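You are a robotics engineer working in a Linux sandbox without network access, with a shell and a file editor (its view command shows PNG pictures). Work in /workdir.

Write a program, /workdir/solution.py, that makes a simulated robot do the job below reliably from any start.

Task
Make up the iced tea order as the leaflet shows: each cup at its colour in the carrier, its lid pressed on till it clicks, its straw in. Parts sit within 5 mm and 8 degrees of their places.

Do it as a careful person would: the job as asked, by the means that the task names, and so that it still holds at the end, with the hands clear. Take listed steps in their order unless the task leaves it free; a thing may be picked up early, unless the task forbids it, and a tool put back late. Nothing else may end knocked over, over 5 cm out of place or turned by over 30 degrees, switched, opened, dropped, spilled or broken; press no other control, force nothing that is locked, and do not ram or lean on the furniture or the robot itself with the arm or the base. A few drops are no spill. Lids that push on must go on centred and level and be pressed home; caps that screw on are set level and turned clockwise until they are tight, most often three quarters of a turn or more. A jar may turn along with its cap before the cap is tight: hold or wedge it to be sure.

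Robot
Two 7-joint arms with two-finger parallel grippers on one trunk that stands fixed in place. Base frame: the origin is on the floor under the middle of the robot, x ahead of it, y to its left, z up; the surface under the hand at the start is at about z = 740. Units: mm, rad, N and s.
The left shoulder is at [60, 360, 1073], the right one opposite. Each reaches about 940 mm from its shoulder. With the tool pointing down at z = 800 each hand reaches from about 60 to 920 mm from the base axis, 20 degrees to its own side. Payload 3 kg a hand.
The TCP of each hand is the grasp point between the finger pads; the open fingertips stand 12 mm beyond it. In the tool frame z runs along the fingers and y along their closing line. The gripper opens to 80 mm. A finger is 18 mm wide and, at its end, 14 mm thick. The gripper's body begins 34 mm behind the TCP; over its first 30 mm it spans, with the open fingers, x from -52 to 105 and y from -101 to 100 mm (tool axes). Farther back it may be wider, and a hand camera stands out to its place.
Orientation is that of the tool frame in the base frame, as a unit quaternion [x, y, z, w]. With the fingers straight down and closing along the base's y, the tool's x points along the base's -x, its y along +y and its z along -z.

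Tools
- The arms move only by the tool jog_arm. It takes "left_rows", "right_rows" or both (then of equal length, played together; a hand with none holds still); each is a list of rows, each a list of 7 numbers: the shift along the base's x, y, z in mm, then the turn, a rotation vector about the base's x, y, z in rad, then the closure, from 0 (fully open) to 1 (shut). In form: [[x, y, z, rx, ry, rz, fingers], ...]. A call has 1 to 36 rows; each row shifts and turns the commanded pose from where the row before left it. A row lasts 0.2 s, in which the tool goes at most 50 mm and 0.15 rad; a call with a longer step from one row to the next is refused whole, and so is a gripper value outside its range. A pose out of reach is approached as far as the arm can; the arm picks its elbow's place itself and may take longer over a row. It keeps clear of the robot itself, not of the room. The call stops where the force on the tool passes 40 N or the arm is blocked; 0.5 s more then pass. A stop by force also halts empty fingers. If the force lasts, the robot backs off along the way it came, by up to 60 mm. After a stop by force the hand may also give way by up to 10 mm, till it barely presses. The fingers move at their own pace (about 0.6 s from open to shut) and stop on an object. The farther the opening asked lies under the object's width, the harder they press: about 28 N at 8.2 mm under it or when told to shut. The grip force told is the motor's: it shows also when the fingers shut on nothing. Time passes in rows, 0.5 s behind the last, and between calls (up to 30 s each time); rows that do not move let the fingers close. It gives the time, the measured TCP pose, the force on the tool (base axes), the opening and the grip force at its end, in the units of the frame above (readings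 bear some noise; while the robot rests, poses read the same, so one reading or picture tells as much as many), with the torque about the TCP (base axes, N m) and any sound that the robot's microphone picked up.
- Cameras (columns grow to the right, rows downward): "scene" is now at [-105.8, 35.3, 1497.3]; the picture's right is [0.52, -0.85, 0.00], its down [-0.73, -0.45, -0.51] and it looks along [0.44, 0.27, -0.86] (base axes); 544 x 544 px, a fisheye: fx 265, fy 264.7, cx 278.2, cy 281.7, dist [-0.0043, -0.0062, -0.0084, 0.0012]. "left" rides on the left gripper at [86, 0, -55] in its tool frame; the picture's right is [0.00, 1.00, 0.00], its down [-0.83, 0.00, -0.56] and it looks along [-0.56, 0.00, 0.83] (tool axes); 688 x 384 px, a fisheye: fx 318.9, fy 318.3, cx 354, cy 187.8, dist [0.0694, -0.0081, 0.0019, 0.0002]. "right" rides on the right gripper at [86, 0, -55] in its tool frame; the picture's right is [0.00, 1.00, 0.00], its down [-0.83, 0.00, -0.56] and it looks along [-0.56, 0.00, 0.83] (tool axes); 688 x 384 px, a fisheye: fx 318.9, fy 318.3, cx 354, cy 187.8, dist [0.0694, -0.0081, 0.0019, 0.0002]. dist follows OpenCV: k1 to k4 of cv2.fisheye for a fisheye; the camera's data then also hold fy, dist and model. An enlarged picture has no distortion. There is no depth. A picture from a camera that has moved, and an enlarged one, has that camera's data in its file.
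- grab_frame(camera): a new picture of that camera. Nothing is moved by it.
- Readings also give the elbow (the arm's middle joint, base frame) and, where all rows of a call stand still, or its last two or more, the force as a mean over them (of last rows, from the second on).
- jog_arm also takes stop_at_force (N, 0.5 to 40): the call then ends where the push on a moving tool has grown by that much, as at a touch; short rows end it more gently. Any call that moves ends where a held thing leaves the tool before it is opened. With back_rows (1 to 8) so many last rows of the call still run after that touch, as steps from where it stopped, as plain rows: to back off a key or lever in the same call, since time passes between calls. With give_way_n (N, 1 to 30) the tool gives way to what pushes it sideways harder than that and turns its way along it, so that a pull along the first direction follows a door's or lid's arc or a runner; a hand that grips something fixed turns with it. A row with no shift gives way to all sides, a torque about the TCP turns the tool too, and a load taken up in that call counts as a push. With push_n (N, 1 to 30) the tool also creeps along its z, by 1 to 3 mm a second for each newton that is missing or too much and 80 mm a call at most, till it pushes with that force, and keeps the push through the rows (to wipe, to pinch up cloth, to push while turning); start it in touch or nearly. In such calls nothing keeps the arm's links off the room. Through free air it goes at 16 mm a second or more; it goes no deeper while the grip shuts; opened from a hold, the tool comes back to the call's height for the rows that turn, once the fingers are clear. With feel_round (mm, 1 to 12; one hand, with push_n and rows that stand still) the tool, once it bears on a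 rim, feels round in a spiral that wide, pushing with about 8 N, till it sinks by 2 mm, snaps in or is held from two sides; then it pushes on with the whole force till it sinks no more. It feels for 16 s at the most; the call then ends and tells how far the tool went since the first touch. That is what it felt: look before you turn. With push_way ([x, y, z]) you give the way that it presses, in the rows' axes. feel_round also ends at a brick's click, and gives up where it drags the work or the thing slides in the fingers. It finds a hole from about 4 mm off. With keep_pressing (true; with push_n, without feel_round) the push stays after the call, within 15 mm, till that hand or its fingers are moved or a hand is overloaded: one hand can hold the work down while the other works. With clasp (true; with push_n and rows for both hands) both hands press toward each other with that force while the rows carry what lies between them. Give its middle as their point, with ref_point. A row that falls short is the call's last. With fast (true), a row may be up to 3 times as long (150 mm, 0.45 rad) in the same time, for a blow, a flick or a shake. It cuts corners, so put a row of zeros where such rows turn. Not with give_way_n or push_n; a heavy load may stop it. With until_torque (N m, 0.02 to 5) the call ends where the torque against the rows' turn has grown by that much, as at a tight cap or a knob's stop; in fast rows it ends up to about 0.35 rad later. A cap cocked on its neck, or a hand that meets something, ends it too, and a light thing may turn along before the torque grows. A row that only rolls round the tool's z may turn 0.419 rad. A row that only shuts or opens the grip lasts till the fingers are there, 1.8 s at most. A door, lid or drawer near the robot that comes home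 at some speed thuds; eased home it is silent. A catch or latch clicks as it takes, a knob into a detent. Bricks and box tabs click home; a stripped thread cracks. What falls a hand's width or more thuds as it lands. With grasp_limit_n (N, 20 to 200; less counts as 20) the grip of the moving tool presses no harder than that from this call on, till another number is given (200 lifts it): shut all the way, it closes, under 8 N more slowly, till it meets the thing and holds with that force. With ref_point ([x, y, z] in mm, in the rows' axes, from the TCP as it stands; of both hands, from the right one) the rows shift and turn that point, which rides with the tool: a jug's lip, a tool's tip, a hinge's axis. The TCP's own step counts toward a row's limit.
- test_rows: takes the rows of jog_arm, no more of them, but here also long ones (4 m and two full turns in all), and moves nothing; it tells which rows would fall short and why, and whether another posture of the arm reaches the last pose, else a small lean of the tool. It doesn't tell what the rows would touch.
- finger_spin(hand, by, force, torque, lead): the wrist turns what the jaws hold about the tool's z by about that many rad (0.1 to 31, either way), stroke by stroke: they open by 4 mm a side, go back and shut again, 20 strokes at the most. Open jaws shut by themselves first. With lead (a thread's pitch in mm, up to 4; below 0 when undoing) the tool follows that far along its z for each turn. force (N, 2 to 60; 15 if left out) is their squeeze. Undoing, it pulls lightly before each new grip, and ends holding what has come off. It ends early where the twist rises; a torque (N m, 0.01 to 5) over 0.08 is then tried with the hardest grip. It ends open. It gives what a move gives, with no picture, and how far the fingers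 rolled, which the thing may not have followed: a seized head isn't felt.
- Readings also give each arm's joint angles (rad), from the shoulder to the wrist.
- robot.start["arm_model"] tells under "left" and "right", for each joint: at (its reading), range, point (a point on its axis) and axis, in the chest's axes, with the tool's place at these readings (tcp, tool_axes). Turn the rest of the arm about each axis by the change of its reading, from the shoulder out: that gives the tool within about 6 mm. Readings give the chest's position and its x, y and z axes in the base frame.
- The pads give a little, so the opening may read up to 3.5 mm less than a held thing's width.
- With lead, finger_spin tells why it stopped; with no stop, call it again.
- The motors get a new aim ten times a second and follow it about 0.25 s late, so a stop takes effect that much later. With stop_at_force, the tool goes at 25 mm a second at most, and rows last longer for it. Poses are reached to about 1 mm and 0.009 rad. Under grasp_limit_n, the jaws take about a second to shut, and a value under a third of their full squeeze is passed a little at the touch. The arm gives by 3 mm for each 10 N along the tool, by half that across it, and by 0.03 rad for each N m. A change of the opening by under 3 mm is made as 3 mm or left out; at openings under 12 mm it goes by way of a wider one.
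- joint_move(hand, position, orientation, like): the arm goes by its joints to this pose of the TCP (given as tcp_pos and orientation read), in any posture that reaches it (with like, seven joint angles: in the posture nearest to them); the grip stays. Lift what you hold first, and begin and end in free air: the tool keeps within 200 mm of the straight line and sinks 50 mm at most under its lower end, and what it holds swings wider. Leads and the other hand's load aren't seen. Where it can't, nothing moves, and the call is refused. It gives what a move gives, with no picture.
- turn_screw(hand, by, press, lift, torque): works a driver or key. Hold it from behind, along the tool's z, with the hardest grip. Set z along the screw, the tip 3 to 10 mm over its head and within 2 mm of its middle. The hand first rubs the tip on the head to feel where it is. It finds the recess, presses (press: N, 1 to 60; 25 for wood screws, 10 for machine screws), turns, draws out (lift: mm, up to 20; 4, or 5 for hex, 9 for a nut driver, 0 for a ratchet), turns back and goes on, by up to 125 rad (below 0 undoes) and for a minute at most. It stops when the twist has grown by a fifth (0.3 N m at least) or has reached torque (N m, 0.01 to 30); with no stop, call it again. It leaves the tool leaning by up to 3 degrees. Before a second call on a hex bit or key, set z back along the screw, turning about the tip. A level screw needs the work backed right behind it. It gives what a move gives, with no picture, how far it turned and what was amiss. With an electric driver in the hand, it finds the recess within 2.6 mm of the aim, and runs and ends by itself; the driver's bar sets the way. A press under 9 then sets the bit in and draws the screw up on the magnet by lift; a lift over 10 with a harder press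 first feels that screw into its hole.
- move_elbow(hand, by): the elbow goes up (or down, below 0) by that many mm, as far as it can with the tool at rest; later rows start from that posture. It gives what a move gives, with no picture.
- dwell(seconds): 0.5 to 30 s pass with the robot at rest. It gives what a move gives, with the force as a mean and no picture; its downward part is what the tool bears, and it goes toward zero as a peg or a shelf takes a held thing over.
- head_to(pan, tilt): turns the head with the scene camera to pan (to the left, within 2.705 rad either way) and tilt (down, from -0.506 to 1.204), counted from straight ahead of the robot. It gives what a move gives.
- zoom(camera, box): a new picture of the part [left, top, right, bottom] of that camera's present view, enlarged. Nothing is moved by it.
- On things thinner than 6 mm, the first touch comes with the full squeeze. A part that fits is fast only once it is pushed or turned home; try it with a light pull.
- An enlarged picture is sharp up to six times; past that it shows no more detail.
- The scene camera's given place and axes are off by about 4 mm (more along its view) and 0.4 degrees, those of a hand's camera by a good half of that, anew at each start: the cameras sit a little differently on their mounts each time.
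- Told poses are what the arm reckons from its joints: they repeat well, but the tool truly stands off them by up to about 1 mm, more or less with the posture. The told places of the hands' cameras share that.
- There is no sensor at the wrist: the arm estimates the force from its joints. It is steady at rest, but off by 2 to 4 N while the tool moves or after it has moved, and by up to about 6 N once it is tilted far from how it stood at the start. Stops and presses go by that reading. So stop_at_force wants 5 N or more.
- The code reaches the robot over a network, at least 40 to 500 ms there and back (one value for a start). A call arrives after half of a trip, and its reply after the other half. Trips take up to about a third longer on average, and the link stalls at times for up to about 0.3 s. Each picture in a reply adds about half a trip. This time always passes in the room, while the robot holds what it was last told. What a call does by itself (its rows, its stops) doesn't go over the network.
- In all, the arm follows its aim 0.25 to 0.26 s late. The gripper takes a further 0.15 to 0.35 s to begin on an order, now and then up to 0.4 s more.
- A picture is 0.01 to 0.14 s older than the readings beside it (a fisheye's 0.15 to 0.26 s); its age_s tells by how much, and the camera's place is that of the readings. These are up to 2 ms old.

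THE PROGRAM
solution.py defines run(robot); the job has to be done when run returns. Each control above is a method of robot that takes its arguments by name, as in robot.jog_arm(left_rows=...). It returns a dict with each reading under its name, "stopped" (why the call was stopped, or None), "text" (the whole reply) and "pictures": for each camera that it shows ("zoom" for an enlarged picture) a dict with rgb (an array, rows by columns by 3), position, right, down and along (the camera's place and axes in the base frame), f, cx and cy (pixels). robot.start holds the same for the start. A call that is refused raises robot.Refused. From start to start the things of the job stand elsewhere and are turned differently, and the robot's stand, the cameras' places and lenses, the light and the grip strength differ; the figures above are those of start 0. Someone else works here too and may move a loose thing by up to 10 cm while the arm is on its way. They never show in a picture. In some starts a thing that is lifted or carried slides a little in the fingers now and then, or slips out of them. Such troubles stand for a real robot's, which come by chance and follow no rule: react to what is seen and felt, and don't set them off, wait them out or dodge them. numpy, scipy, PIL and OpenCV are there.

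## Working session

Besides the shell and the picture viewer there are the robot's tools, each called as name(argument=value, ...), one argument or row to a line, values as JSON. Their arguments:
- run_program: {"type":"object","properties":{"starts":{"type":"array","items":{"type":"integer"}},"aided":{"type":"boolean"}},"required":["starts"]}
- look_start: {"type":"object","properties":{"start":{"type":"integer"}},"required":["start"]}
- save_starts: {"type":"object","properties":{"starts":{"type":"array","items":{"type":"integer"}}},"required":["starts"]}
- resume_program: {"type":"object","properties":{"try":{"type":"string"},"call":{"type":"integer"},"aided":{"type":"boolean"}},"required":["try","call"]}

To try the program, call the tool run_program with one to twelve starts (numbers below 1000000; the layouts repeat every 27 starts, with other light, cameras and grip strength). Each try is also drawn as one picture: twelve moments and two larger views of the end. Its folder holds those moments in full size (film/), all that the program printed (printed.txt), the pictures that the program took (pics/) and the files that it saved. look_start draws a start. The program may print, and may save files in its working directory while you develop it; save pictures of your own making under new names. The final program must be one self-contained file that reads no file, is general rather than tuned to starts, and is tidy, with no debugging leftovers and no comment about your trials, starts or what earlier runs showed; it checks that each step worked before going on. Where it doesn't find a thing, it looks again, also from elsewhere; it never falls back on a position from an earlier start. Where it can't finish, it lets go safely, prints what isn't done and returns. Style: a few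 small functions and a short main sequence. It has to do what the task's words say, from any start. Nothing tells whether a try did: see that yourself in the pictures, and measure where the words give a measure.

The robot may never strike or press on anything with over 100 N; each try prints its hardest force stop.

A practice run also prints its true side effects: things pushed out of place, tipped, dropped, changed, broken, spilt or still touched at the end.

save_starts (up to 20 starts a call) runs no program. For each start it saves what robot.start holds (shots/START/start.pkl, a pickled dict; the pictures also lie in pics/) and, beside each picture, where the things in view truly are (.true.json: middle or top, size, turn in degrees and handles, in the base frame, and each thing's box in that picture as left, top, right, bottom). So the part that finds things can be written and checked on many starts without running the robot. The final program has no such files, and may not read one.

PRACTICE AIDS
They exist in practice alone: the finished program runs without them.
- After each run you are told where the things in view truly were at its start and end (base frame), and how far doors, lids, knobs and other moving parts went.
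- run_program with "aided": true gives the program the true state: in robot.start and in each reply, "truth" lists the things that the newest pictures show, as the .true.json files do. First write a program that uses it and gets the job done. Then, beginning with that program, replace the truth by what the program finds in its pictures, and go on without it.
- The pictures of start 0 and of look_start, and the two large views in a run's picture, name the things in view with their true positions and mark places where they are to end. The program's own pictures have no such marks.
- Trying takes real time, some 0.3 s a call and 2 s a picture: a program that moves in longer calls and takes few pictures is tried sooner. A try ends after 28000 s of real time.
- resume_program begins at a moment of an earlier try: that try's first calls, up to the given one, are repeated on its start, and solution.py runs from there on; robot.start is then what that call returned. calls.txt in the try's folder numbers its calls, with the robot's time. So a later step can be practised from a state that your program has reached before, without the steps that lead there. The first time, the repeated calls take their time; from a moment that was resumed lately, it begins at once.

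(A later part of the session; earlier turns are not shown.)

View /workdir/runs/002_start1/pics/000_scene.png

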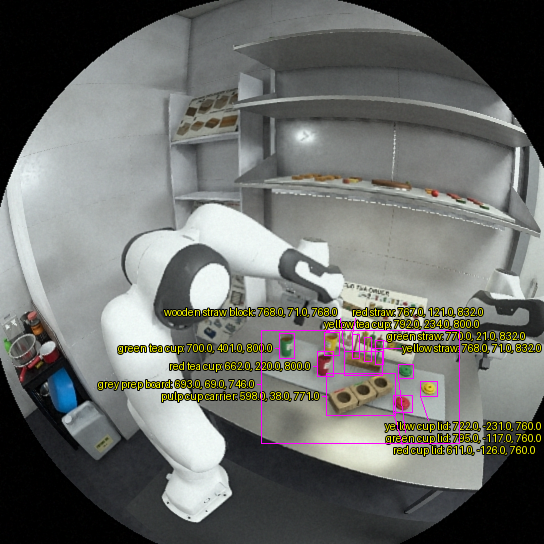

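```bash
cd /workdir && cat > tab.py <<'E'
import json,pickle,sys
for s in (map(int,sys.argv[1:]) if len(sys.argv)>1 else range(27)):
    th={}
    for c in ['scene','left','right']:
        for t in json.load(open(f'shots/{s}/pics/000_{c}.true.json'))['things']:
            th[t['name']]=t
    st=pickle.load(open(f'shots/{s}/start.pkl','rb'))
    print('==',s,st['left_tcp_pos'],st['right_tcp_pos'],st['chest position'],st['head pan, tilt'])
    for n in sorted(th,key=lambda n:n.split()[-1]+n):
        t=th[n]
        print('  ',n.ljust(20),[int(v) for v in t['centre']],[int(v) for v in t['size']],int(t['yaw']),t['tilt'],[int(v) for v in t['foot_top_z']],{k:v for k,v in t.items() if k not in('name','centre','size','yaw','tilt','foot_top_z','box')} or '')
E
python3 tab.py | head -400
```

```text
== 0 [613.8, 307.6, 1062.2] [532.6, -169.8, 1056.0] [0.2, -0.0, 1072.9] [0.546, 1.035]
   wooden straw block   [815, 140, 768] [150, 40, 33] -90 0 [752, 785] 
   grey prep board      [740, 140, 746] [760, 260, 12] -90 0 [740, 752] 
   pulp cup carrier     [599, 148, 770] [252, 80, 38] -41 5 [740, 800] 
   green tea cup        [779, 591, 765] [58, 58, 95] -23 86 [729, 802] 
   red tea cup          [539, 365, 765] [58, 58, 95] 92 86 [729, 802] 
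   yellow tea cup       [810, 340, 800] [58, 58, 95] -90 0 [752, 847] 
   green cup lid        [857, -48, 760] [63, 63, 16] 61 0 [752, 768] 
   red cup lid          [716, -36, 760] [63, 63, 16] 87 0 [752, 768] 
   yellow cup lid       [785, -166, 760] [63, 63, 16] -96 0 [752, 768] 
   green straw          [815, 90, 832] [8, 8, 150] -90 0 [757, 907] 
   red straw            [815, 190, 832] [8, 8, 150] -90 0 [757, 907] 
   yellow straw         [815, 140, 832] [8, 8, 150] -90 0 [757, 907] 
== 1 [595.6, 271.1, 1033.5] [548.9, -262.0, 1070.8] [0.1, -0.2, 1073.0] [0.464, 0.469]
   wooden straw block   [768, 71, 768] [150, 40, 33] -89 0 [752, 785] 
   grey prep board      [693, 69, 746] [760, 260, 12] -89 0 [740, 752] 
   pulp cup carrier     [598, 38, 771] [252, 80, 38] 136 0 [752, 790] 
   green tea cup        [700, 401, 800] [58, 58, 95] -12 0 [752, 847] 
   red tea cup          [662, 220, 800] [58, 58, 95] -15 0 [752, 847] 
   yellow tea cup       [792, 234, 800] [58, 58, 95] -119 0 [752, 847] 
   green cup lid        [795, -117, 760] [63, 63, 16] 0 0 [752, 768] 
   red cup lid          [611, -126, 760] [63, 63, 16] 87 0 [752, 768] 
   yellow cup lid       [722, -231, 760] [63, 63, 16] 41 0 [752, 768] 
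   green straw          [770, 21, 832] [8, 8, 150] -89 0 [757, 907] 
   red straw            [767, 121, 832] [8, 8, 150] -89 0 [757, 907] 
   yellow straw         [768, 71, 832] [8, 8, 150] -89 0 [757, 907] 
== 2 [503.2, 170.9, 1002.1] [611.8, -252.4, 1095.5] [-0.0, 0.1, 1072.9] [0.101, 0.73]
   wooden straw block   [760, -20, 768] [150, 40, 33] -92 0 [752, 785] 
   grey prep board      [685, -18, 746] [760, 260, 12] -92 0 [740, 752] 
   pulp cup carrier     [549, -39, 770] [252, 80, 38] 83 13 [740, 801] 
   green tea cup        [694, 317, 800] [58, 58, 95] 37 0 [752, 847] 
   red tea cup          [600, 157, 800] [58, 58, 95] -137 0 [752, 847] 
   yellow tea cup       [804, 151, 800] [58, 58, 95] -79 0 [752, 847] 
   green cup lid        [720, -153, 760] [63, 63, 16] 87 0 [752, 768] 
   red cup lid          [619, -216, 760] [63, 63, 16] -92 0 [752, 768] 
   yellow cup lid       [687, -352, 760] [63, 63, 16] -169 0 [752, 768] 
   cucumber round       [839, -350, 1466] [37, 37, 9] -89 0 [1462, 1471] 
   green straw          [758, -70, 832] [8, 8, 150] -92 0 [757, 907] 
   red straw            [761, 30, 832] [8, 8, 150] -92 0 [757, 907] 
   yellow straw         [760, -20, 832] [8, 8, 150] -92 0 [757, 907] 
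   cherry tomato        [839, -165, 1473] [26, 26, 22] -90 0 [1462, 1484] 
== 3 [494.0, 233.5, 1096.2] [544.4, -113.0, 1053.1] [-0.1, 0.1, 1073.0] [0.082, 0.841]
   wooden straw block   [777, 111, 768] [150, 40, 33] -90 0 [752, 785] 
   grey prep board      [702, 111, 746] [760, 260, 12] -90 0 [740, 752] 
   pulp cup carrier     [587, 132, 771] [252, 80, 38] 21 0 [752, 790] 
   green tea cup        [711, 442, 800] [58, 58, 95] 27 0 [752, 847] 
   red tea cup          [639, 285, 800] [58, 58, 95] -63 0 [752, 847] 
   yellow tea cup       [795, 293, 800] [58, 58, 95] 59 0 [752, 847] 
   green cup lid        [782, -24, 760] [63, 63, 16] 91 0 [752, 768] 
   red cup lid          [573, -126, 760] [63, 63, 16] 11 0 [752, 768] 
   yellow cup lid       [697, -218, 760] [63, 63, 16] 44 0 [752, 768] 
   green straw          [777, 61, 832] [8, 8, 150] -90 0 [757, 907] 
   red straw            [778, 161, 832] [8, 8, 150] -90 0 [757, 907] 
   yellow straw         [777, 111, 832] [8, 8, 150] -90 0 [757, 907] 
== 4 [472.3, 216.9, 1072.6] [564.3, -114.3, 1014.8] [0.2, 0.1, 1072.9] [-0.028, 0.824]
   wooden straw block   [768, 122, 768] [150, 40, 33] -88 0 [752, 785] 
   grey prep board      [693, 119, 746] [760, 260, 12] -88 0 [740, 752] 
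   pulp cup carrier     [590, 133, 771] [252, 80, 38] -121 0 [752, 790] 
   green tea cup        [682, 419, 800] [58, 58, 95] -88 0 [752, 847] 
   red tea cup          [579, 320, 800] [58, 58, 95] 82 0 [752, 847] 
   yellow tea cup       [775, 258, 800] [58, 58, 95] -75 0 [752, 847] 
   green cup lid        [771, -78, 760] [63, 63, 16] -88 0 [752, 768] 
   red cup lid          [589, -111, 760] [63, 63, 16] 80 0 [752, 768] 
   yellow cup lid       [728, -198, 760] [63, 63, 16] -63 0 [752, 768] 
   green straw          [770, 72, 832] [8, 8, 150] -88 0 [757, 907] 
   red straw            [766, 172, 832] [8, 8, 150] -88 0 [757, 907] 
   yellow straw         [768, 122, 832] [8, 8, 150] -88 0 [757, 907] 
== 5 [639.4, 248.6, 1086.7] [517.7, -206.2, 1063.0] [0.1, -0.1, 1073.0] [0.138, 0.724]
   wooden straw block   [786, 46, 768] [150, 40, 33] -90 0 [752, 785] 
   grey prep board      [711, 46, 746] [760, 260, 12] -90 0 [740, 752] 
   pulp cup carrier     [623, 47, 771] [252, 80, 38] -111 0 [752, 790] 
   green tea cup        [742, 346, 800] [58, 58, 95] -111 0 [752, 847] 
   red tea cup          [621, 268, 800] [58, 58, 95] 150 0 [752, 847] 
   yellow tea cup       [808, 220, 800] [58, 58, 95] 10 0 [752, 847] 
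   green cup lid        [803, -117, 760] [63, 63, 16] -154 0 [752, 768] 
   red cup lid          [656, -136, 760] [63, 63, 16] -180 0 [752, 768] 
   yellow cup lid       [712, -254, 760] [63, 63, 16] -90 0 [752, 768] 
   frankfurter piece    [839, 195, 1470] [25, 25, 16] -91 0 [1462, 1478] 
   small toast square   [839, 290, 1468] [34, 34, 12] -93 0 [1462, 1474] 
   green straw          [786, -4, 832] [8, 8, 150] -90 0 [757, 907] 
   red straw            [786, 96, 832] [8, 8, 150] -90 0 [757, 907] 
   yellow straw         [786, 46, 832] [8, 8, 150] -90 0 [757, 907] 
== 6 [576.0, 227.0, 1107.5] [607.3, -268.0, 1008.7] [-0.0, -0.0, 1072.7] [0.37, 1.007]
   wooden straw block   [710, 59, 768] [150, 40, 33] -87 0 [752, 785] 
   grey prep board      [635, 55, 746] [760, 260, 12] -87 0 [740, 752] 
   pulp cup carrier     [542, 16, 771] [252, 80, 38] 51 0 [752, 790] 
   green tea cup        [650, 404, 800] [58, 58, 95] -29 0 [752, 847] 
   red tea cup          [602, 266, 800] [58, 58, 95] 86 0 [752, 847] 
   yellow tea cup       [722, 202, 800] [58, 58, 95] -60 0 [752, 847] 
   green cup lid        [726, -125, 760] [63, 63, 16] -27 0 [752, 768] 
   red cup lid          [619, -164, 760] [63, 63, 16] -164 0 [752, 768] 
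   yellow cup lid       [652, -244, 760] [63, 63, 16] -87 0 [752, 768] 
   frankfurter piece    [789, 195, 1470] [25, 25, 16] -91 0 [1462, 1478] 
   small toast square   [789, 380, 1468] [34, 34, 12] -95 0 [1462, 1474] 
   green straw          [713, 9, 832] [8, 8, 150] -87 0 [757, 907] 
   red straw            [707, 109, 832] [8, 8, 150] -87 0 [757, 907] 
   yellow straw         [710, 59, 832] [8, 8, 150] -87 0 [757, 907] 
== 7 [592.3, 293.3, 1088.4] [569.9, -215.4, 1029.8] [0.1, 0.1, 1072.8] [-0.014, 0.614]
   wooden straw block   [809, 117, 768] [150, 40, 33] -89 0 [752, 785] 
   grey prep board      [734, 116, 746] [760, 260, 12] -89 0 [740, 752] 
   pulp cup carrier     [679, 115, 771] [252, 80, 38] -89 0 [752, 790] 
   green tea cup        [740, 431, 800] [58, 58, 95] 36 0 [752, 847] 
   red tea cup          [672, 315, 800] [58, 58, 95] -89 0 [752, 847] 
   yellow tea cup       [773, 261, 800] [58, 58, 95] 179 0 [752, 847] 
   green cup lid        [785, -61, 760] [63, 63, 16] 168 0 [752, 768] 
   red cup lid          [659, -103, 760] [63, 63, 16] 90 0 [752, 768] 
   yellow cup lid       [741, -236, 760] [63, 63, 16] 18 0 [752, 768] 
   green straw          [810, 66, 832] [8, 8, 150] -89 0 [757, 907] 
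   red straw            [809, 166, 832] [8, 8, 150] -89 0 [757, 907] 
   yellow straw         [809, 116, 832] [8, 8, 150] -89 0 [757, 907] 
== 8 [443.0, 262.3, 1035.2] [600.3, -157.9, 1111.4] [-0.0, 0.0, 1073.0] [0.442, 0.777]
   grey prep board      [740, 140, 746] [760, 260, 12] -90 0 [740, 752] 
   pulp cup carrier     [641, 164, 771] [252, 80, 38] -80 0 [752, 790] 
   green tea cup        [789, 482, 800] [58, 58, 95] -144 0 [752, 847] 
   red tea cup          [544, 370, 765] [58, 58, 95] 89 86 [730, 801] 
   yellow tea cup       [854, 316, 800] [58, 58, 95] 35 0 [752, 847] 
   green cup lid        [811, -48, 760] [63, 63, 16] -169 0 [752, 768] 
   red cup lid          [653, -95, 760] [63, 63, 16] -13 0 [752, 768] 
   yellow cup lid       [780, -142, 760] [63, 63, 16] 12 0 [752, 768] 
   green straw          [815, 90, 832] [8, 8, 150] -90 0 [757, 907] 
   red straw            [815, 190, 832] [8, 8, 150] -90 0 [757, 907] 
   yellow straw         [815, 140, 832] [8, 8, 150] -90 0 [757, 907] 
== 9 [547.9, 303.6, 1083.5] [604.1, -126.4, 1088.9] [0.0, 0.2, 1073.0] [0.084, 0.874]
   wooden straw block   [712, 121, 768] [150, 40, 33] -89 0 [752, 785] 
   grey prep board      [637, 119, 746] [760, 260, 12] -89 0 [740, 752] 
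   pulp cup carrier     [537, 134, 771] [252, 80, 38] -44 0 [752, 790] 
   green tea cup        [680, 478, 800] [58, 58, 95] 117 0 [752, 847] 
   red tea cup          [530, 328, 800] [58, 58, 95] -140 0 [752, 847] 
   yellow tea cup       [751, 338, 800] [58, 58, 95] 86 0 [752, 847] 
   green cup lid        [760, -69, 760] [63, 63, 16] 85 0 [752, 768] 
   red cup lid          [528, -68, 760] [63, 63, 16] 98 0 [752, 768] 
   yellow cup lid       [674, -191, 760] [63, 63, 16] 29 0 [752, 768] 
   cucumber round       [789, -200, 1466] [37, 37, 9] -89 0 [1462, 1471] 
   green straw          [714, 71, 832] [8, 8, 150] -89 0 [757, 907] 
   red straw            [711, 170, 832] [8, 8, 150] -89 0 [757, 907] 
   yellow straw         [712, 120, 832] [8, 8, 150] -89 0 [757, 907] 
   cherry tomato        [789, -15, 1473] [26, 26, 22] -90 0 [1462, 1484] 
== 10 [470.5, 209.0, 1076.9] [566.1, -223.6, 1061.1] [-0.1, 0.1, 1073.0] [0.159, 0.885]
   grey prep board      [744, 90, 746] [760, 260, 12] -92 0 [740, 752] 
   pulp cup carrier     [689, 92, 771] [252, 80, 38] -92 0 [752, 790] 
   green tea cup        [719, 307, 800] [58, 58, 95] 134 0 [752, 847] 
   red tea cup          [540, 293, 765] [58, 58, 95] 68 86 [728, 802] 
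   yellow tea cup       [839, 252, 800] [58, 58, 95] 73 0 [752, 847] 
   green cup lid        [777, -100, 760] [63, 63, 16] 148 0 [752, 768] 
   red cup lid          [625, -95, 760] [63, 63, 16] 83 0 [752, 768] 
   yellow cup lid       [758, -198, 760] [63, 63, 16] 74 0 [752, 768] 
   green straw          [817, 37, 832] [8, 8, 150] -92 0 [757, 907] 
   red straw            [821, 137, 832] [8, 8, 150] -92 0 [757, 907] 
   yellow straw         [819, 87, 832] [8, 8, 150] -92 0 [757, 907] 
== 11 [539.0, 416.7, 1084.2] [409.1, -34.9, 1046.5] [-0.1, -0.1, 1072.9] [0.555, 1.175]
   wooden straw block   [757, 213, 768] [150, 40, 33] -89 0 [752, 785] 
   grey prep board      [683, 211, 746] [760, 260, 12] -89 0 [740, 752] 
   pulp cup carrier     [567, 187, 771] [252, 80, 38] -143 0 [752, 790] 
   green tea cup        [726, 553, 800] [58, 58, 95] 137 0 [752, 847] 
   red tea cup          [660, 415, 800] [58, 58, 95] 32 0 [752, 847] 
   yellow tea cup       [786, 397, 800] [58, 58, 95] 55 0 [752, 847] 
   green cup lid        [803, 75, 760] [63, 63, 16] 105 0 [752, 768] 
   red cup lid          [646, 32, 760] [63, 63, 16] -94 0 [752, 768] 
   yellow cup lid       [707, -107, 760] [63, 63, 16] -39 0 [752, 768] 
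   green straw          [759, 163, 832] [8, 8, 150] -89 0 [757, 907] 
   red straw            [756, 263, 832] [8, 8, 150] -89 0 [757, 907] 
   yellow straw         [758, 213, 832] [8, 8, 150] -89 0 [757, 907] 
== 12 [523.5, 237.2, 1038.7] [638.9, -221.2, 1034.2] [-0.1, 0.1, 1072.8] [0.51, 0.632]
   wooden straw block   [705, 56, 768] [150, 40, 33] -89 0 [752, 785] 
   grey prep board      [630, 55, 746] [760, 260, 12] -89 0 [740, 752] 
   pulp cup carrier     [524, 63, 771] [252, 80, 38] -43 0 [752, 790] 
   green tea cup        [650, 418, 800] [58, 58, 95] -60 0 [752, 847] 
   red tea cup          [554, 237, 800] [58, 58, 95] 116 0 [752, 847] 
   yellow tea cup       [710, 240, 800] [58, 58, 95] -120 0 [752, 847] 
   green cup lid        [750, -102, 760] [63, 63, 16] -155 0 [752, 768] 
   red cup lid          [557, -136, 760] [63, 63, 16] 164 0 [752, 768] 
   yellow cup lid       [684, -235, 760] [63, 63, 16] 39 0 [752, 768] 
   green straw          [706, 6, 832] [8, 8, 150] -89 0 [757, 907] 
   red straw            [704, 106, 832] [8, 8, 150] -89 0 [757, 907] 
   yellow straw         [705, 56, 832] [8, 8, 150] -89 0 [757, 907] 
== 13 [472.4, 271.2, 1053.6] [500.4, -189.9, 1016.4] [-0.1, 0.0, 1073.2] [0.405, 0.407]
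   wooden straw block   [765, 90, 768] [150, 40, 33] -90 0 [752, 785] 
   grey prep board      [690, 90, 746] [760, 260, 12] -90 0 [740, 752] 
   pulp cup carrier     [587, 120, 771] [252, 80, 38] -127 0 [752, 790] 
   green tea cup        [707, 467, 800] [58, 58, 95] 67 0 [752, 847] 
   red tea cup          [583, 306, 800] [58, 58, 95] -87 0 [752, 847] 
   yellow tea cup       [734, 302, 800] [58, 58, 95] -57 0 [752, 847] 
   green cup lid        [804, -129, 760] [63, 63, 16] 171 0 [752, 768] 
   red cup lid          [588, -112, 760] [63, 63, 16] 82 0 [752, 768] 
   yellow cup lid       [694, -242, 760] [63, 63, 16] 28 0 [752, 768] 
   green straw          [765, 40, 832] [8, 8, 150] -90 0 [757, 907] 
   red straw            [765, 140, 832] [8, 8, 150] -90 0 [757, 907] 
   yellow straw         [765, 90, 832] [8, 8, 150] -90 0 [757, 907] 
== 14 [593.0, 260.8, 1022.4] [625.7, -195.9, 1056.3] [-0.1, 0.0, 1072.9] [0.237, 0.92]
   wooden straw block   [770, 54, 768] [150, 40, 33] -87 0 [752, 785] 
   grey prep board      [695, 50, 746] [760, 260, 12] -87 0 [740, 752] 
   pulp cup carrier     [551, 45, 768] [252, 80, 38] -88 13 [740, 796] 
   green tea cup        [681, 350, 800] [58, 58, 95] -87 0 [752, 847] 
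   red tea cup          [652, 237, 800] [58, 58, 95] 96 0 [752, 847] 
   yellow tea cup       [813, 175, 800] [58, 58, 95] 9 0 [752, 847] 
   green cup lid        [742, -111, 760] [63, 63, 16] 21 0 [752, 768] 
   red cup lid          [607, -172, 760] [63, 63, 16] 146 0 [752, 768] 
   yellow cup lid       [728, -215, 760] [63, 63, 16] 103 0 [752, 768] 
   green straw          [772, 4, 832] [8, 8, 150] -87 0 [757, 907] 
   red straw            [768, 104, 832] [8, 8, 150] -87 0 [757, 907] 
   yellow straw         [770, 54, 832] [8, 8, 150] -87 0 [757, 907] 
== 15 [493.0, 336.5, 1067.9] [538.8, -102.2, 1070.8] [0.0, -0.0, 1073.1] [0.449, 0.442]
   wooden straw block   [768, 121, 768] [150, 40, 33] -93 0 [752, 785] 
   grey prep board      [693, 126, 746] [760, 260, 12] -93 0 [740, 752] 
   pulp cup carrier     [575, 163, 771] [252, 80, 38] 84 0 [752, 790] 
   green tea cup        [707, 469, 800] [58, 58, 95] -18 0 [752, 847] 
   red tea cup          [643, 347, 800] [58, 58, 95] 168 0 [752, 847] 
   yellow tea cup       [793, 276, 800] [58, 58, 95] 19 0 [752, 847] 
   green cup lid        [778, -18, 760] [63, 63, 16] 168 0 [752, 768] 
   red cup lid          [555, -53, 760] [63, 63, 16] 83 0 [752, 768] 
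   yellow cup lid       [720, -214, 760] [63, 63, 16] 149 0 [752, 768] 
   green straw          [765, 71, 832] [8, 8, 150] -93 0 [757, 907] 
   red straw            [771, 171, 832] [8, 8, 150] -93 0 [757, 907] 
   yellow straw         [768, 121, 832] [8, 8, 150] -93 0 [757, 907] 
== 16 [561.9, 324.9, 1035.1] [550.9, -152.3, 1030.3] [-0.0, 0.1, 1072.8] [0.374, 0.536]
   wooden straw block   [730, 61, 768] [150, 40, 33] -90 0 [752, 785] 
   grey prep board      [655, 61, 746] [760, 260, 12] -90 0 [740, 752] 
   pulp cup carrier     [565, 50, 771] [252, 80, 38] -80 0 [752, 790] 
   green tea cup        [704, 437, 800] [58, 58, 95] 131 0 [752, 847] 
   red tea cup          [618, 251, 800] [58, 58, 95] 46 0 [752, 847] 
   yellow tea cup       [755, 281, 800] [58, 58, 95] 153 0 [752, 847] 
   green cup lid        [725, -79, 760] [63, 63, 16] 57 0 [752, 768] 
   red cup lid          [583, -135, 760] [63, 63, 16] -160 0 [752, 768] 
   yellow cup lid       [685, -272, 760] [63, 63, 16] 103 0 [752, 768] 
   green straw          [730, 11, 832] [8, 8, 150] -90 0 [757, 907] 
   red straw            [730, 111, 832] [8, 8, 150] -90 0 [757, 907] 
   yellow straw         [730, 61, 832] [8, 8, 150] -90 0 [757, 907] 
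== 17 [486.6, 275.5, 1110.6] [535.2, -139.6, 1026.0] [0.1, 0.2, 1073.2] [0.127, 0.696]
   wooden straw block   [760, 102, 768] [150, 40, 33] -89 0 [752, 785] 
   grey prep board      [685, 101, 746] [760, 260, 12] -89 0 [740, 752] 
   pulp cup carrier     [630, 101, 771] [252, 80, 38] -89 0 [752, 790] 
   green tea cup        [694, 442, 800] [58, 58, 95] 42 0 [752, 847] 
   red tea cup          [568, 313, 800] [58, 58, 95] -18 0 [752, 847] 
   yellow tea cup       [780, 230, 800] [58, 58, 95] -116 0 [752, 847] 
   green cup lid        [755, -50, 760] [63, 63, 16] 168 0 [752, 768] 
   red cup lid          [569, -97, 760] [63, 63, 16] 31 0 [752, 768] 
   yellow cup lid       [737, -145, 760] [63, 63, 16] 12 0 [752, 768] 
   green straw          [761, 52, 832] [8, 8, 150] -89 0 [757, 907] 
   red straw            [760, 152, 832] [8, 8, 150] -89 0 [757, 907] 
   yellow straw         [760, 102, 832] [8, 8, 150] -89 0 [757, 907] 
== 18 [469.9, 258.1, 1038.7] [586.8, -127.0, 1100.4] [0.2, 0.1, 1073.0] [0.077, 0.688]
   grey prep board      [732, 129, 746] [760, 260, 12] -91 0 [740, 752] 
   pulp cup carrier     [647, 133, 771] [252, 80, 38] -104 0 [752, 790] 
   green tea cup        [770, 413, 800] [58, 58, 95] -98 0 [752, 847] 
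   red tea cup          [606, 367, 800] [58, 58, 95] 1 0 [752, 847] 
   yellow tea cup       [828, 309, 800] [58, 58, 95] 82 0 [752, 847] 
   green cup lid        [851, -31, 760] [63, 63, 16] 86 0 [752, 768] 
   red cup lid          [627, -76, 760] [63, 63, 16] -35 0 [752, 768] 
   yellow cup lid       [762, -163, 760] [63, 63, 16] -113 0 [752, 768] 
   green straw          [806, 78, 832] [8, 8, 150] -91 0 [757, 907] 
   red straw            [807, 178, 832] [8, 8, 150] -91 0 [757, 907] 
   yellow straw         [807, 128, 832] [8, 8, 150] -91 0 [757, 907] 
== 19 [478.0, 353.7, 1068.2] [667.1, -111.1, 1005.2] [0.1, 0.1, 1073.0] [-0.23, 0.529]
   wooden straw block   [765, 190, 768] [150, 40, 33] -90 0 [752, 785] 
   grey prep board      [690, 190, 746] [760, 260, 12] -90 0 [740, 752] 
   pulp cup carrier     [634, 167, 771] [252, 80, 38] 88 0 [752, 790] 
   green tea cup        [718, 510, 800] [58, 58, 95] 18 0 [752, 847] 
   red tea cup          [602, 376, 800] [58, 58, 95] 119 0 [752, 847] 
   yellow tea cup       [760, 390, 800] [58, 58, 95] -90 0 [752, 847] 
   green cup lid        [746, 42, 760] [63, 63, 16] -150 0 [752, 768] 
   red cup lid          [598, -30, 760] [63, 63, 16] 37 0 [752, 768] 
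   yellow cup lid       [712, -130, 760] [63, 63, 16] 134 0 [752, 768] 
   green straw          [765, 140, 832] [8, 8, 150] -90 0 [757, 907] 
   red straw            [765, 240, 832] [8, 8, 150] -90 0 [757, 907] 
   yellow straw         [765, 190, 832] [8, 8, 150] -90 0 [757, 907] 
== 20 [412.3, 347.2, 1007.6] [632.3, -125.2, 1001.3] [-0.0, 0.0, 1073.0] [0.314, 0.902]
   wooden straw block   [815, 198, 768] [150, 40, 33] -94 0 [752, 785] 
   grey prep board      [740, 203, 746] [760, 260, 12] -94 0 [740, 752] 
   pulp cup carrier     [685, 206, 771] [252, 80, 38] -94 0 [752, 790] 
   green tea cup        [765, 428, 800] [58, 58, 95] -8 0 [752, 847] 
   red tea cup          [547, 418, 765] [58, 58, 95] -98 86 [721, 809] 
   yellow tea cup       [798, 328, 800] [58, 58, 95] -125 0 [752, 847] 
   green cup lid        [851, 41, 760] [63, 63, 16] 67 0 [752, 768] 
   red cup lid          [673, 25, 760] [63, 63, 16] 176 0 [752, 768] 
   yellow cup lid       [742, -160, 760] [63, 63, 16] 135 0 [752, 768] 
   green straw          [812, 148, 832] [8, 8, 150] -94 0 [757, 907] 
   red straw            [818, 248, 832] [8, 8, 150] -94 0 [757, 907] 
   yellow straw         [815, 198, 832] [8, 8, 150] -94 0 [757, 907] 
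== 21 [593.6, 296.0, 1050.1] [615.0, -251.0, 1066.0] [-0.2, -0.0, 1073.0] [-0.072, 0.768]
   wooden straw block   [725, 61, 768] [150, 40, 33] -89 0 [752, 785] 
   grey prep board      [650, 59, 746] [760, 260, 12] -89 0 [740, 752] 
   pulp cup carrier     [517, 67, 771] [252, 80, 38] 164 5 [740, 802] 
   green tea cup        [659, 337, 800] [58, 58, 95] -95 0 [752, 847] 
   red tea cup          [573, 275, 800] [58, 58, 95] 159 0 [752, 847] 
   yellow tea cup       [713, 211, 800] [58, 58, 95] 67 0 [752, 847] 
   green cup lid        [758, -117, 760] [63, 63, 16] 93 0 [752, 768] 
   red cup lid          [521, -190, 759] [63, 63, 16] 107 21 [737, 780] 
   yellow cup lid       [709, -262, 760] [63, 63, 16] -95 0 [752, 768] 
   cucumber round       [789, -300, 1466] [37, 37, 9] -89 0 [1462, 1471] 
   green straw          [726, 11, 832] [8, 8, 150] -89 0 [757, 907] 
   red straw            [724, 111, 832] [8, 8, 150] -89 0 [757, 907] 
   yellow straw         [725, 61, 832] [8, 8, 150] -89 0 [757, 907] 
== 22 [406.2, 334.7, 1030.7] [606.8, -124.2, 1043.0] [-0.2, -0.0, 1073.1] [0.091, 0.693]
   wooden straw block   [765, 192, 768] [150, 40, 33] -91 0 [752, 785] 
   grey prep board      [690, 194, 746] [760, 260, 12] -91 0 [740, 752] 
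   pulp cup carrier     [564, 227, 771] [252, 80, 38] 8 0 [752, 790] 
   green tea cup        [715, 476, 800] [58, 58, 95] 48 0 [752, 847] 
   red tea cup          [663, 373, 800] [58, 58, 95] -87 0 [752, 847] 
   yellow tea cup       [763, 366, 800] [58, 58, 95] -158 0 [752, 847] 
   green cup lid        [790, 11, 760] [63, 63, 16] -36 0 [752, 768] 
   red cup lid          [591, -49, 760] [63, 63, 16] 80 0 [752, 768] 
   yellow cup lid       [725, -96, 760] [63, 63, 16] -157 0 [752, 768] 
   green straw          [764, 142, 832] [8, 8, 150] -91 0 [757, 907] 
   red straw            [766, 242, 832] [8, 8, 150] -91 0 [757, 907] 
   yellow straw         [765, 192, 832] [8, 8, 150] -91 0 [757, 907] 
== 23 [602.7, 326.5, 1054.3] [555.9, -174.1, 1023.4] [0.1, 0.1, 1073.0] [0.065, 0.902]
   wooden straw block   [765, 128, 768] [150, 40, 33] -90 0 [752, 785] 
   grey prep board      [690, 128, 746] [760, 260, 12] -90 0 [740, 752] 
   pulp cup carrier     [576, 130, 771] [252, 80, 38] 128 0 [752, 790] 
   green tea cup        [717, 396, 800] [58, 58, 95] 59 0 [752, 847] 
   red tea cup          [605, 351, 800] [58, 58, 95] 135 0 [752, 847] 
   yellow tea cup       [789, 288, 800] [58, 58, 95] 20 0 [752, 847] 
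   green cup lid        [777, -31, 760] [63, 63, 16] 168 0 [752, 768] 
   red cup lid          [552, -100, 758] [63, 63, 16] 51 20 [736, 781] 
   yellow cup lid       [688, -222, 760] [63, 63, 16] -70 0 [752, 768] 
   green straw          [765, 78, 832] [8, 8, 150] -90 0 [757, 907] 
   red straw            [765, 178, 832] [8, 8, 150] -90 0 [757, 907] 
   yellow straw         [765, 128, 832] [8, 8, 150] -90 0 [757, 907] 
== 24 [631.1, 213.1, 1078.5] [492.2, -180.8, 1067.8] [-0.0, 0.0, 1072.9] [0.25, 0.82]
   wooden straw block   [717, -5, 768] [150, 40, 33] -92 0 [752, 785] 
   grey prep board      [642, -3, 746] [760, 260, 12] -92 0 [740, 752] 
   pulp cup carrier     [527, 10, 771] [252, 80, 38] -18 0 [752, 790] 
   green tea cup        [694, 332, 800] [58, 58, 95] 63 0 [752, 847] 
   red tea cup          [602, 131, 800] [58, 58, 95] -165 0 [752, 847] 
   yellow tea cup       [707, 163, 800] [58, 58, 95] -20 0 [752, 847] 
   iced tea leaflet     [910, -10, 873] [420, 193, 265] -90 0 [740, 1005] 
   green cup lid        [760, -140, 760] [63, 63, 16] -102 0 [752, 768] 
   red cup lid          [577, -232, 760] [63, 63, 16] -5 0 [752, 768] 
   yellow cup lid       [664, -301, 760] [63, 63, 16] 65 0 [752, 768] 
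   frankfurter piece    [789, 145, 1470] [25, 25, 16] -91 0 [1462, 1478] 
   small toast square   [789, 330, 1468] [34, 34, 12] -95 0 [1462, 1474] 
   green straw          [716, -55, 832] [8, 8, 150] -92 0 [757, 907] 
   red straw            [719, 45, 832] [8, 8, 150] -92 0 [757, 907] 
   yellow straw         [717, -5, 832] [8, 8, 150] -92 0 [757, 907] 
== 25 [540.6, 287.2, 1034.1] [572.5, -197.5, 1096.0] [0.1, -0.1, 1073.0] [-0.134, 0.787]
   wooden straw block   [706, 34, 768] [150, 40, 33] -90 0 [752, 785] 
   grey prep board      [631, 34, 746] [760, 260, 12] -90 0 [740, 752] 
   pulp cup carrier     [529, 58, 771] [252, 80, 38] 116 0 [752, 790] 
   green tea cup        [673, 276, 800] [58, 58, 95] 2 0 [752, 847] 
   red tea cup          [572, 235, 800] [58, 58, 95] -90 0 [752, 847] 
   yellow tea cup       [719, 162, 800] [58, 58, 95] 109 0 [752, 847] 
   green cup lid        [744, -138, 760] [63, 63, 16] 28 0 [752, 768] 
   red cup lid          [534, -174, 760] [63, 63, 16] -97 0 [752, 768] 
   yellow cup lid       [654, -309, 760] [63, 63, 16] 166 0 [752, 768] 
   cucumber round       [789, -300, 1466] [37, 37, 9] -89 0 [1462, 1471] 
   green straw          [706, -16, 832] [8, 8, 150] -90 0 [757, 907] 
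   red straw            [707, 84, 832] [8, 8, 150] -90 0 [757, 907] 
   yellow straw         [706, 34, 832] [8, 8, 150] -90 0 [757, 907] 
   cherry tomato        [789, -115, 1473] [26, 26, 22] -90 0 [1462, 1484] 
== 26 [578.4, 205.6, 1040.7] [493.4, -158.5, 1088.4] [0.0, 0.1, 1073.0] [-0.037, 0.86]
   wooden straw block   [774, 52, 768] [150, 40, 33] -92 0 [752, 785] 
   grey prep board      [699, 55, 746] [760, 260, 12] -92 0 [740, 752] 
   pulp cup carrier     [586, 43, 771] [252, 80, 38] 23 0 [752, 790] 
   green tea cup        [741, 359, 800] [58, 58, 95] -93 0 [752, 847] 
   red tea cup          [666, 259, 800] [58, 58, 95] 50 0 [752, 847] 
   yellow tea cup       [803, 198, 800] [58, 58, 95] -96 0 [752, 847] 
   green cup lid        [794, -149, 760] [63, 63, 16] -120 0 [752, 768] 
   red cup lid          [671, -111, 760] [63, 63, 16] 87 0 [752, 768] 
   yellow cup lid       [688, -245, 760] [63, 63, 16] -92 0 [752, 768] 
   green straw          [772, 2, 832] [8, 8, 150] -92 0 [757, 907] 
   red straw            [775, 102, 832] [8, 8, 150] -92 0 [757, 907] 
   yellow straw         [774, 52, 832] [8, 8, 150] -92 0 [757, 907] 
```

```bash
cd /workdir && cat > solution.py <<'E'
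import numpy as np, pickle
from scipy.spatial.transform import Rotation as Rot
def run(robot):
    s=robot.start
    print(s.get('truth'))
    r=robot.jog_arm(left_rows=[[-20,30,5,0,0,0,0]]*10,right_rows=[[-20,-20,5,0,0,0,0]]*10)
    print(r['text']); print(r.keys(), r['pictures'].keys())
    r=robot.head_to(pan=0.08,tilt=0.62)
    print(r['text']); print(r.keys(), r['pictures'].keys())
    p=r['pictures']['scene']
    r=robot.zoom(camera='scene',box=[210,215,345,315])
    print(r['text']); print({k:(v.shape if k=='rgb' else v) for k,v in r['pictures']['zoom'].items()})
    r=robot.zoom(camera='scene',box=[150,220,410,400])
    print(r['text']); print({k:(v.shape if k=='rgb' else v) for k,v in r['pictures']['zoom'].items()})
    r=robot.grab_frame(camera='left')
    print(r['text'])
    R=Rot.from_rotvec([0,-0.6,0])*Rot.from_quat([0,1,0,0])
    r=robot.joint_move(hand='left',position=[680,110,1020],orientation=list(R.as_quat()))
    print(r['text'])
    r=robot.grab_frame(camera='left')
    print(r.get('truth'))
    r=robot.zoom(camera='left',box=[150,20,550,330])
    print(r['text']); print({k:(v.shape if k=='rgb' else v) for k,v in r['pictures']['zoom'].items()})
E
```

```text
(no output)
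```

run_program(
  starts=[17],
  aided=true,
)

```text
start 17: the program crashed; ended at 4 s after 2 calls; force stops 0; side effects: none; picture: runs/004_start17/film.png
truly, at the start (base frame, mm): pulp cup carrier middle [630.0, 101.0, 771.0], turned -89.0 degrees; yellow tea cup middle [780.0, 230.0, 800.0], turned -116.0 degrees; yellow straw middle [760.0, 102.0, 832.0], turned -89.0 degrees; green tea cup middle [694.0, 442.0, 800.0], turned 42.0 degrees; green straw middle [761.0, 52.0, 832.0], turned -89.0 degrees; red tea cup middle [568.0, 313.0, 800.0], turned -18.0 degrees; red straw middle [760.0, 152.0, 832.0], turned -89.0 degrees; yellow cup lid middle [737.0, -145.0, 760.0], turned 12.0 degrees; green cup lid middle [755.0, -50.0, 760.0], turned 168.0 degrees; red cup lid middle [569.0, -97.0, 760.0], turned 31.0 degrees; grey prep board middle [685.0, 101.0, 746.0], turned -89.0 degrees; wooden straw block middle [760.0, 102.0, 768.0], turned -89.0 degrees
truly, at the end (base frame, mm): pulp cup carrier middle [630.0, 101.0, 771.0], turned -89.0 degrees; yellow tea cup middle [780.0, 230.0, 800.0], turned -116.0 degrees; yellow straw middle [760.0, 102.0, 832.0], turned -89.0 degrees; green tea cup middle [694.0, 442.0, 800.0], turned 42.0 degrees; green straw middle [761.0, 52.0, 832.0], turned -89.0 degrees; red tea cup middle [568.0, 313.0, 800.0], turned -18.0 degrees; red straw middle [760.0, 152.0, 832.0], turned -89.0 degrees; yellow cup lid middle [737.0, -145.0, 760.0], turned 12.0 degrees; green cup lid middle [755.0, -50.0, 760.0], turned 168.0 degrees; red cup lid middle [569.0, -97.0, 760.0], turned 31.0 degrees
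.06, 0.35, -0.07]
right_width: 80.0
right_grasp_force: 0.1
right_joint angles: [0.171, -0.93, -0.087, 2.829, -0.072, 1.239, 0.141]
right_elbow: [-140.0, -402.1, 1328.1]
left joints allow a turn about the tool's z of: [4.014, -4.014]
right joints allow a turn about the tool's z of: [2.967, -4.712]
chest position: [0.2, 0.2, 1073.2]
chest axes: [[1.0, 0.0, -0.0001], [0.0, 1.0, 0.0], [0.0001, 0.0, 1.0]]
head pan, tilt: [0.127, 0.696]
dict_keys(['stopped', 'text', 't', 'left_tcp_pos', 'left_orientation', 'left_contact_force', 'left_wrist_torque', 'left_width', 'left_grasp_force', 'left_joint angles', 'left_elbow', 'right_tcp_pos', 'right_orientation', 'right_contact_force', 'right_wrist_torque', 'right_width', 'right_grasp_force', 'right_joint angles', 'right_elbow', "left joints allow a turn about the tool's z of", "right joints allow a turn about the tool's z of", 'chest position', 'chest axes', 'head pan, tilt', 'truth', 'pictures']) dict_keys([])
t: 3.8
left_tcp_pos: [286.0, 575.2, 1160.4]
left_orientation: [0.0, 1.0, 0.0, 0.0]
left_contact_force: [0.0, 2.1, 0.4]
left_wrist_torque: [-0.16, 0.09, -0.19]
left_width: 80.0
left_grasp_force: 0.0
left_joint angles: [-0.236, -0.871, -0.38, 2.531, -0.29, 1.45, -0.452]
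left_elbow: [-134.0, 344.9, 1335.0]
right_tcp_pos: [334.8, -339.6, 1075.6]
right_orientation: [0.0, 1.0, -0.001, 0.001]
right_contact_force: [0.7, -0.9, 0.2]
right_wrist_torque: [0.13, 0.31, -0.02]
right_width: 80.0
right_grasp_force: 0.1
right_joint angles: [0.171, -0.929, -0.086, 2.826, -0.073, 1.241, 0.143]
right_elbow: [-139.9, -400.8, 1328.0]
chest position: [0.1, 0.2, 1073.2]
chest axes: [[1.0, 0.0, 0.0], [0.0, 1.0, 0.0], [0.0, 0.0, 1.0]]
head pan, tilt: [0.08, 0.618]
dict_keys(['stopped', 'text', 't', 'left_tcp_pos', 'left_orientation', 'left_contact_force', 'left_wrist_torque', 'left_width', 'left_grasp_force', 'left_joint angles', 'left_elbow', 'right_tcp_pos', 'right_orientation', 'right_contact_force', 'right_wrist_torque', 'right_width', 'right_grasp_force', 'right_joint angles', 'right_elbow', 'chest position', 'chest axes', 'head pan, tilt', 'truth', 'pictures']) dict_keys([])
Traceback (most recent call last):
  File "solution.py", line 10, in run
    p=r['pictures']['scene']
      ~~~~~~~~~~~~~^^^^^^^^^
KeyError: 'scene'
```

```bash
cd /workdir && sed -i "s/    p=r\['pictures'\]\['scene'\]/    robot.grab_frame(camera='scene')/" solution.py
```

```text
(no output)
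```

run_program(
  starts=[17],
  aided=true,
)

```text
start 17: the program ran to its end; ended at 8 s after 9 calls; force stops 0; side effects: none; picture: runs/005_start17/film.png
truly, at the start (base frame, mm): pulp cup carrier middle [630.0, 101.0, 771.0], turned -89.0 degrees; yellow tea cup middle [780.0, 230.0, 800.0], turned -116.0 degrees; yellow straw middle [760.0, 102.0, 832.0], turned -89.0 degrees; green tea cup middle [694.0, 442.0, 800.0], turned 42.0 degrees; green straw middle [761.0, 52.0, 832.0], turned -89.0 degrees; red tea cup middle [568.0, 313.0, 800.0], turned -18.0 degrees; red straw middle [760.0, 152.0, 832.0], turned -89.0 degrees; yellow cup lid middle [737.0, -145.0, 760.0], turned 12.0 degrees; green cup lid middle [755.0, -50.0, 760.0], turned 168.0 degrees; red cup lid middle [569.0, -97.0, 760.0], turned 31.0 degrees; grey prep board middle [685.0, 101.0, 746.0], turned -89.0 degrees; wooden straw block middle [760.0, 102.0, 768.0], turned -89.0 degrees
truly, at the end (base frame, mm): pulp cup carrier middle [630.0, 101.0, 771.0], turned -89.0 degrees; yellow tea cup middle [780.0, 230.0, 800.0], turned -116.0 degrees; yellow straw middle [760.0, 102.0, 832.0], turned -89.0 degrees; green tea cup middle [694.0, 442.0, 800.0], turned 42.0 degrees; green straw middle [761.0, 52.0, 832.0], turned -89.0 degrees; red tea cup middle [568.0, 313.0, 800.0], turned -18.0 degrees; red straw middle [760.0, 152.0, 832.0], turned -89.0 degrees; yellow cup lid middle [737.0, -145.0, 760.0], turned 12.0 degrees; green cup lid middle [755.0, -50.0, 760.0], turned 168.0 degrees; red cup lid middle [569.0, -97.0, 760.0], turned 31.0 degrees; wooden straw block middle [760.0, 102.0, 768.0], turned -89.0 degrees; grey prep board middle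 [685.0, 101.0, 746.0], turned -89.0 degrees; iced tea leaflet middle [953.0, 76.0, 873.0], turned -86.0 degrees
ht_wrist_torque: [-0.11, 0.08, -0.05]
right_width: 80.0
right_grasp_force: 0.0
right_joint angles: [0.169, -0.929, -0.086, 2.826, -0.073, 1.241, 0.143]
right_elbow: [-139.9, -400.8, 1328.0]
chest position: [0.1, 0.2, 1073.2]
chest axes: [[1.0, -0.0002, 0.0], [0.0002, 1.0, 0.0], [0.0, 0.0, 1.0]]
head pan, tilt: [0.08, 0.618]
[{'name': 'pulp cup carrier', 'centre': [630.0, 101.0, 771.0], 'size': [252.0, 80.0, 38.0], 'yaw': -89.0, 'tilt': 0, 'foot_top_z': [752.0, 790.0]}, {'name': 'yellow tea cup', 'centre': [780.0, 230.0, 800.0], 'size': [58.0, 58.0, 95.0], 'yaw': -116.0, 'tilt': 0, 'foot_top_z': [752.0, 847.0]}, {'name': 'yellow straw', 'centre': [760.0, 102.0, 832.0], 'size': [8.0, 8.0, 150.0], 'yaw': -89.0, 'tilt': 0, 'foot_top_z': [757.0, 907.0]}, {'name': 'green tea cup', 'centre': [694.0, 442.0, 800.0], 'size': [58.0, 58.0, 95.0], 'yaw': 42.0, 'tilt': 0, 'foot_top_z': [752.0, 847.0]}, {'name': 'green straw', 'centre': [761.0, 52.0, 832.0], 'size': [8.0, 8.0, 150.0], 'yaw': -89.0, 'tilt': 0, 'foot_top_z': [757.0, 907.0]}, {'name': 'red tea cup', 'centre': [568.0, 313.0, 800.0], 'size': [58.0, 58.0, 95.0], 'yaw': -18.0, 'tilt': 0, 'foot_top_z': [752.0, 847.0]}, {'name': 'red straw', 'centre': [760.0, 152.0, 832.0], 'size': [8.0, 8.0, 150.0], 'yaw': -89.0, 'tilt': 0, 'foot_top_z': [757.0, 907.0]}, {'name': 'yellow cup lid', 'centre': [737.0, -145.0, 760.0], 'size': [63.0, 63.0, 16.0], 'yaw': 12.0, 'tilt': 0, 'foot_top_z': [752.0, 768.0]}, {'name': 'green cup lid', 'centre': [755.0, -50.0, 760.0], 'size': [63.0, 63.0, 16.0], 'yaw': 168.0, 'tilt': 0, 'foot_top_z': [752.0, 768.0]}, {'name': 'red cup lid', 'centre': [569.0, -97.0, 760.0], 'size': [63.0, 63.0, 16.0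], 'yaw': 31.0, 'tilt': 0, 'foot_top_z': [752.0, 768.0]}, {'name': 'wooden straw block', 'centre': [760.0, 102.0, 768.0], 'size': [150.0, 40.0, 33.0], 'yaw': -89.0, 'tilt': 0, 'foot_top_z': [752.0, 785.0]}, {'name': 'grey prep board', 'centre': [685.0, 101.0, 746.0], 'size': [760.0, 260.0, 12.0], 'yaw': -89.0, 'tilt': 0, 'foot_top_z': [740.0, 752.0]}, {'name': 'iced tea leaflet', 'centre': [953.0, 76.0, 873.0], 'size': [420.0, 193.0, 265.0], 'yaw': -86.0, 'tilt': 0, 'foot_top_z': [740.0, 1005.0]}]
1.40 times; it has an f, cx and cy of its own
{'position': array([ 577.8,  109.9, 1016.5]), 'right': array([0.0014, 1.    , 0.0021]), 'down': array([ 0.3659, -0.0025,  0.9307]), 'along': array([ 9.307e-01, -5.000e-04, -3.659e-01]), 'f': 447.6, 'cx': 352.5, 'cy': 369.4, 'age_s': 0.184, 'rgb': (688, 688, 3)}
```

```bash
cd /workdir/runs/005_start17 && ls -R . && cat calls.txt && grep -v "^left_\|^right_\|^chest\|^head" printed.txt | cut -c1-400
```

```text
.:
calls.txt
film
film.png
pics
printed.txt
solution.py

./film:
00_0s.png
01_0s.png
02_0s.png
03_4s.png
04_4s.png
05_4s.png
06_4s.png
07_4s.png
08_4s.png
09_8s.png
10_8s.png
11_8s.png

./pics:
000_left.json
000_left.png
000_right.json
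000_right.png
000_scene.json
000_scene.png
003_scene.json
003_scene.png
004_zoom.json
004_zoom.png
005_zoom.json
005_zoom.png
006_left.json
006_left.png
008_left.json
008_left.png
009_zoom.json
009_zoom.png
1 2.6 s jog_arm
2 3.8 s head_to
3 4.0 s grab_frame
4 4.2 s zoom
5 4.4 s zoom
6 4.6 s grab_frame
7 7.3 s joint_move
8 7.5 s grab_frame
9 7.7 s zoom
[{'name': 'pulp cup carrier', 'centre': [630.0, 101.0, 771.0], 'size': [252.0, 80.0, 38.0], 'yaw': -89.0, 'tilt': 0, 'foot_top_z': [752.0, 790.0]}, {'name': 'yellow tea cup', 'centre': [780.0, 230.0, 800.0], 'size': [58.0, 58.0, 95.0], 'yaw': -116.0, 'tilt': 0, 'foot_top_z': [752.0, 847.0]}, {'name': 'yellow straw', 'centre': [760.0, 102.0, 832.0], 'size': [8.0, 8.0, 150.0], 'yaw': -89.0, 'tilt': 
t: 2.6
left joints allow a turn about the tool's z of: [4.014, -4.014]
right joints allow a turn about the tool's z of: [2.967, -4.712]
dict_keys(['stopped', 'text', 't', 'left_tcp_pos', 'left_orientation', 'left_contact_force', 'left_wrist_torque', 'left_width', 'left_grasp_force', 'left_joint angles', 'left_elbow', 'right_tcp_pos', 'right_orientation', 'right_contact_force', 'right_wrist_torque', 'right_width', 'right_grasp_force', 'right_joint angles', 'right_elbow', "left joints allow a turn about the tool's z of", "right join
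t: 3.8
dict_keys(['stopped', 'text', 't', 'left_tcp_pos', 'left_orientation', 'left_contact_force', 'left_wrist_torque', 'left_width', 'left_grasp_force', 'left_joint angles', 'left_elbow', 'right_tcp_pos', 'right_orientation', 'right_contact_force', 'right_wrist_torque', 'right_width', 'right_grasp_force', 'right_joint angles', 'right_elbow', 'chest position', 'chest axes', 'head pan, tilt', 'truth', 'p
3.85 times; it has an f, cx and cy of its own
{'position': array([ -75.4,    7. , 1530.5]), 'right': array([ 0.0794, -0.9968,  0.    ]), 'down': array([-0.5778, -0.046 , -0.8149]), 'along': array([ 0.8123,  0.0647, -0.5797]), 'f': 1020.4, 'cx': 274.9, 'cy': 340.3, 'age_s': 0.193, 'rgb': (544, 544, 3)}
1.77 times; it has an f, cx and cy of its own
{'position': array([ -75.4,    7. , 1530.5]), 'right': array([ 0.0794, -0.9968,  0.    ]), 'down': array([-0.5778, -0.046 , -0.8149]), 'along': array([ 0.8123,  0.0647, -0.5797]), 'f': 468.2, 'cx': 267.2, 'cy': 208.5, 'age_s': 0.19, 'rgb': (544, 544, 3)}
taken
t: 7.3
[{'name': 'pulp cup carrier', 'centre': [630.0, 101.0, 771.0], 'size': [252.0, 80.0, 38.0], 'yaw': -89.0, 'tilt': 0, 'foot_top_z': [752.0, 790.0]}, {'name': 'yellow tea cup', 'centre': [780.0, 230.0, 800.0], 'size': [58.0, 58.0, 95.0], 'yaw': -116.0, 'tilt': 0, 'foot_top_z': [752.0, 847.0]}, {'name': 'yellow straw', 'centre': [760.0, 102.0, 832.0], 'size': [8.0, 8.0, 150.0], 'yaw': -89.0, 'tilt': 
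1.40 times; it has an f, cx and cy of its own
{'position': array([ 577.8,  109.9, 1016.5]), 'right': array([0.0014, 1.    , 0.0021]), 'down': array([ 0.3659, -0.0025,  0.9307]), 'along': array([ 9.307e-01, -5.000e-04, -3.659e-01]), 'f': 447.6, 'cx': 352.5, 'cy': 369.4, 'age_s': 0.184, 'rgb': (688, 688, 3)}
```

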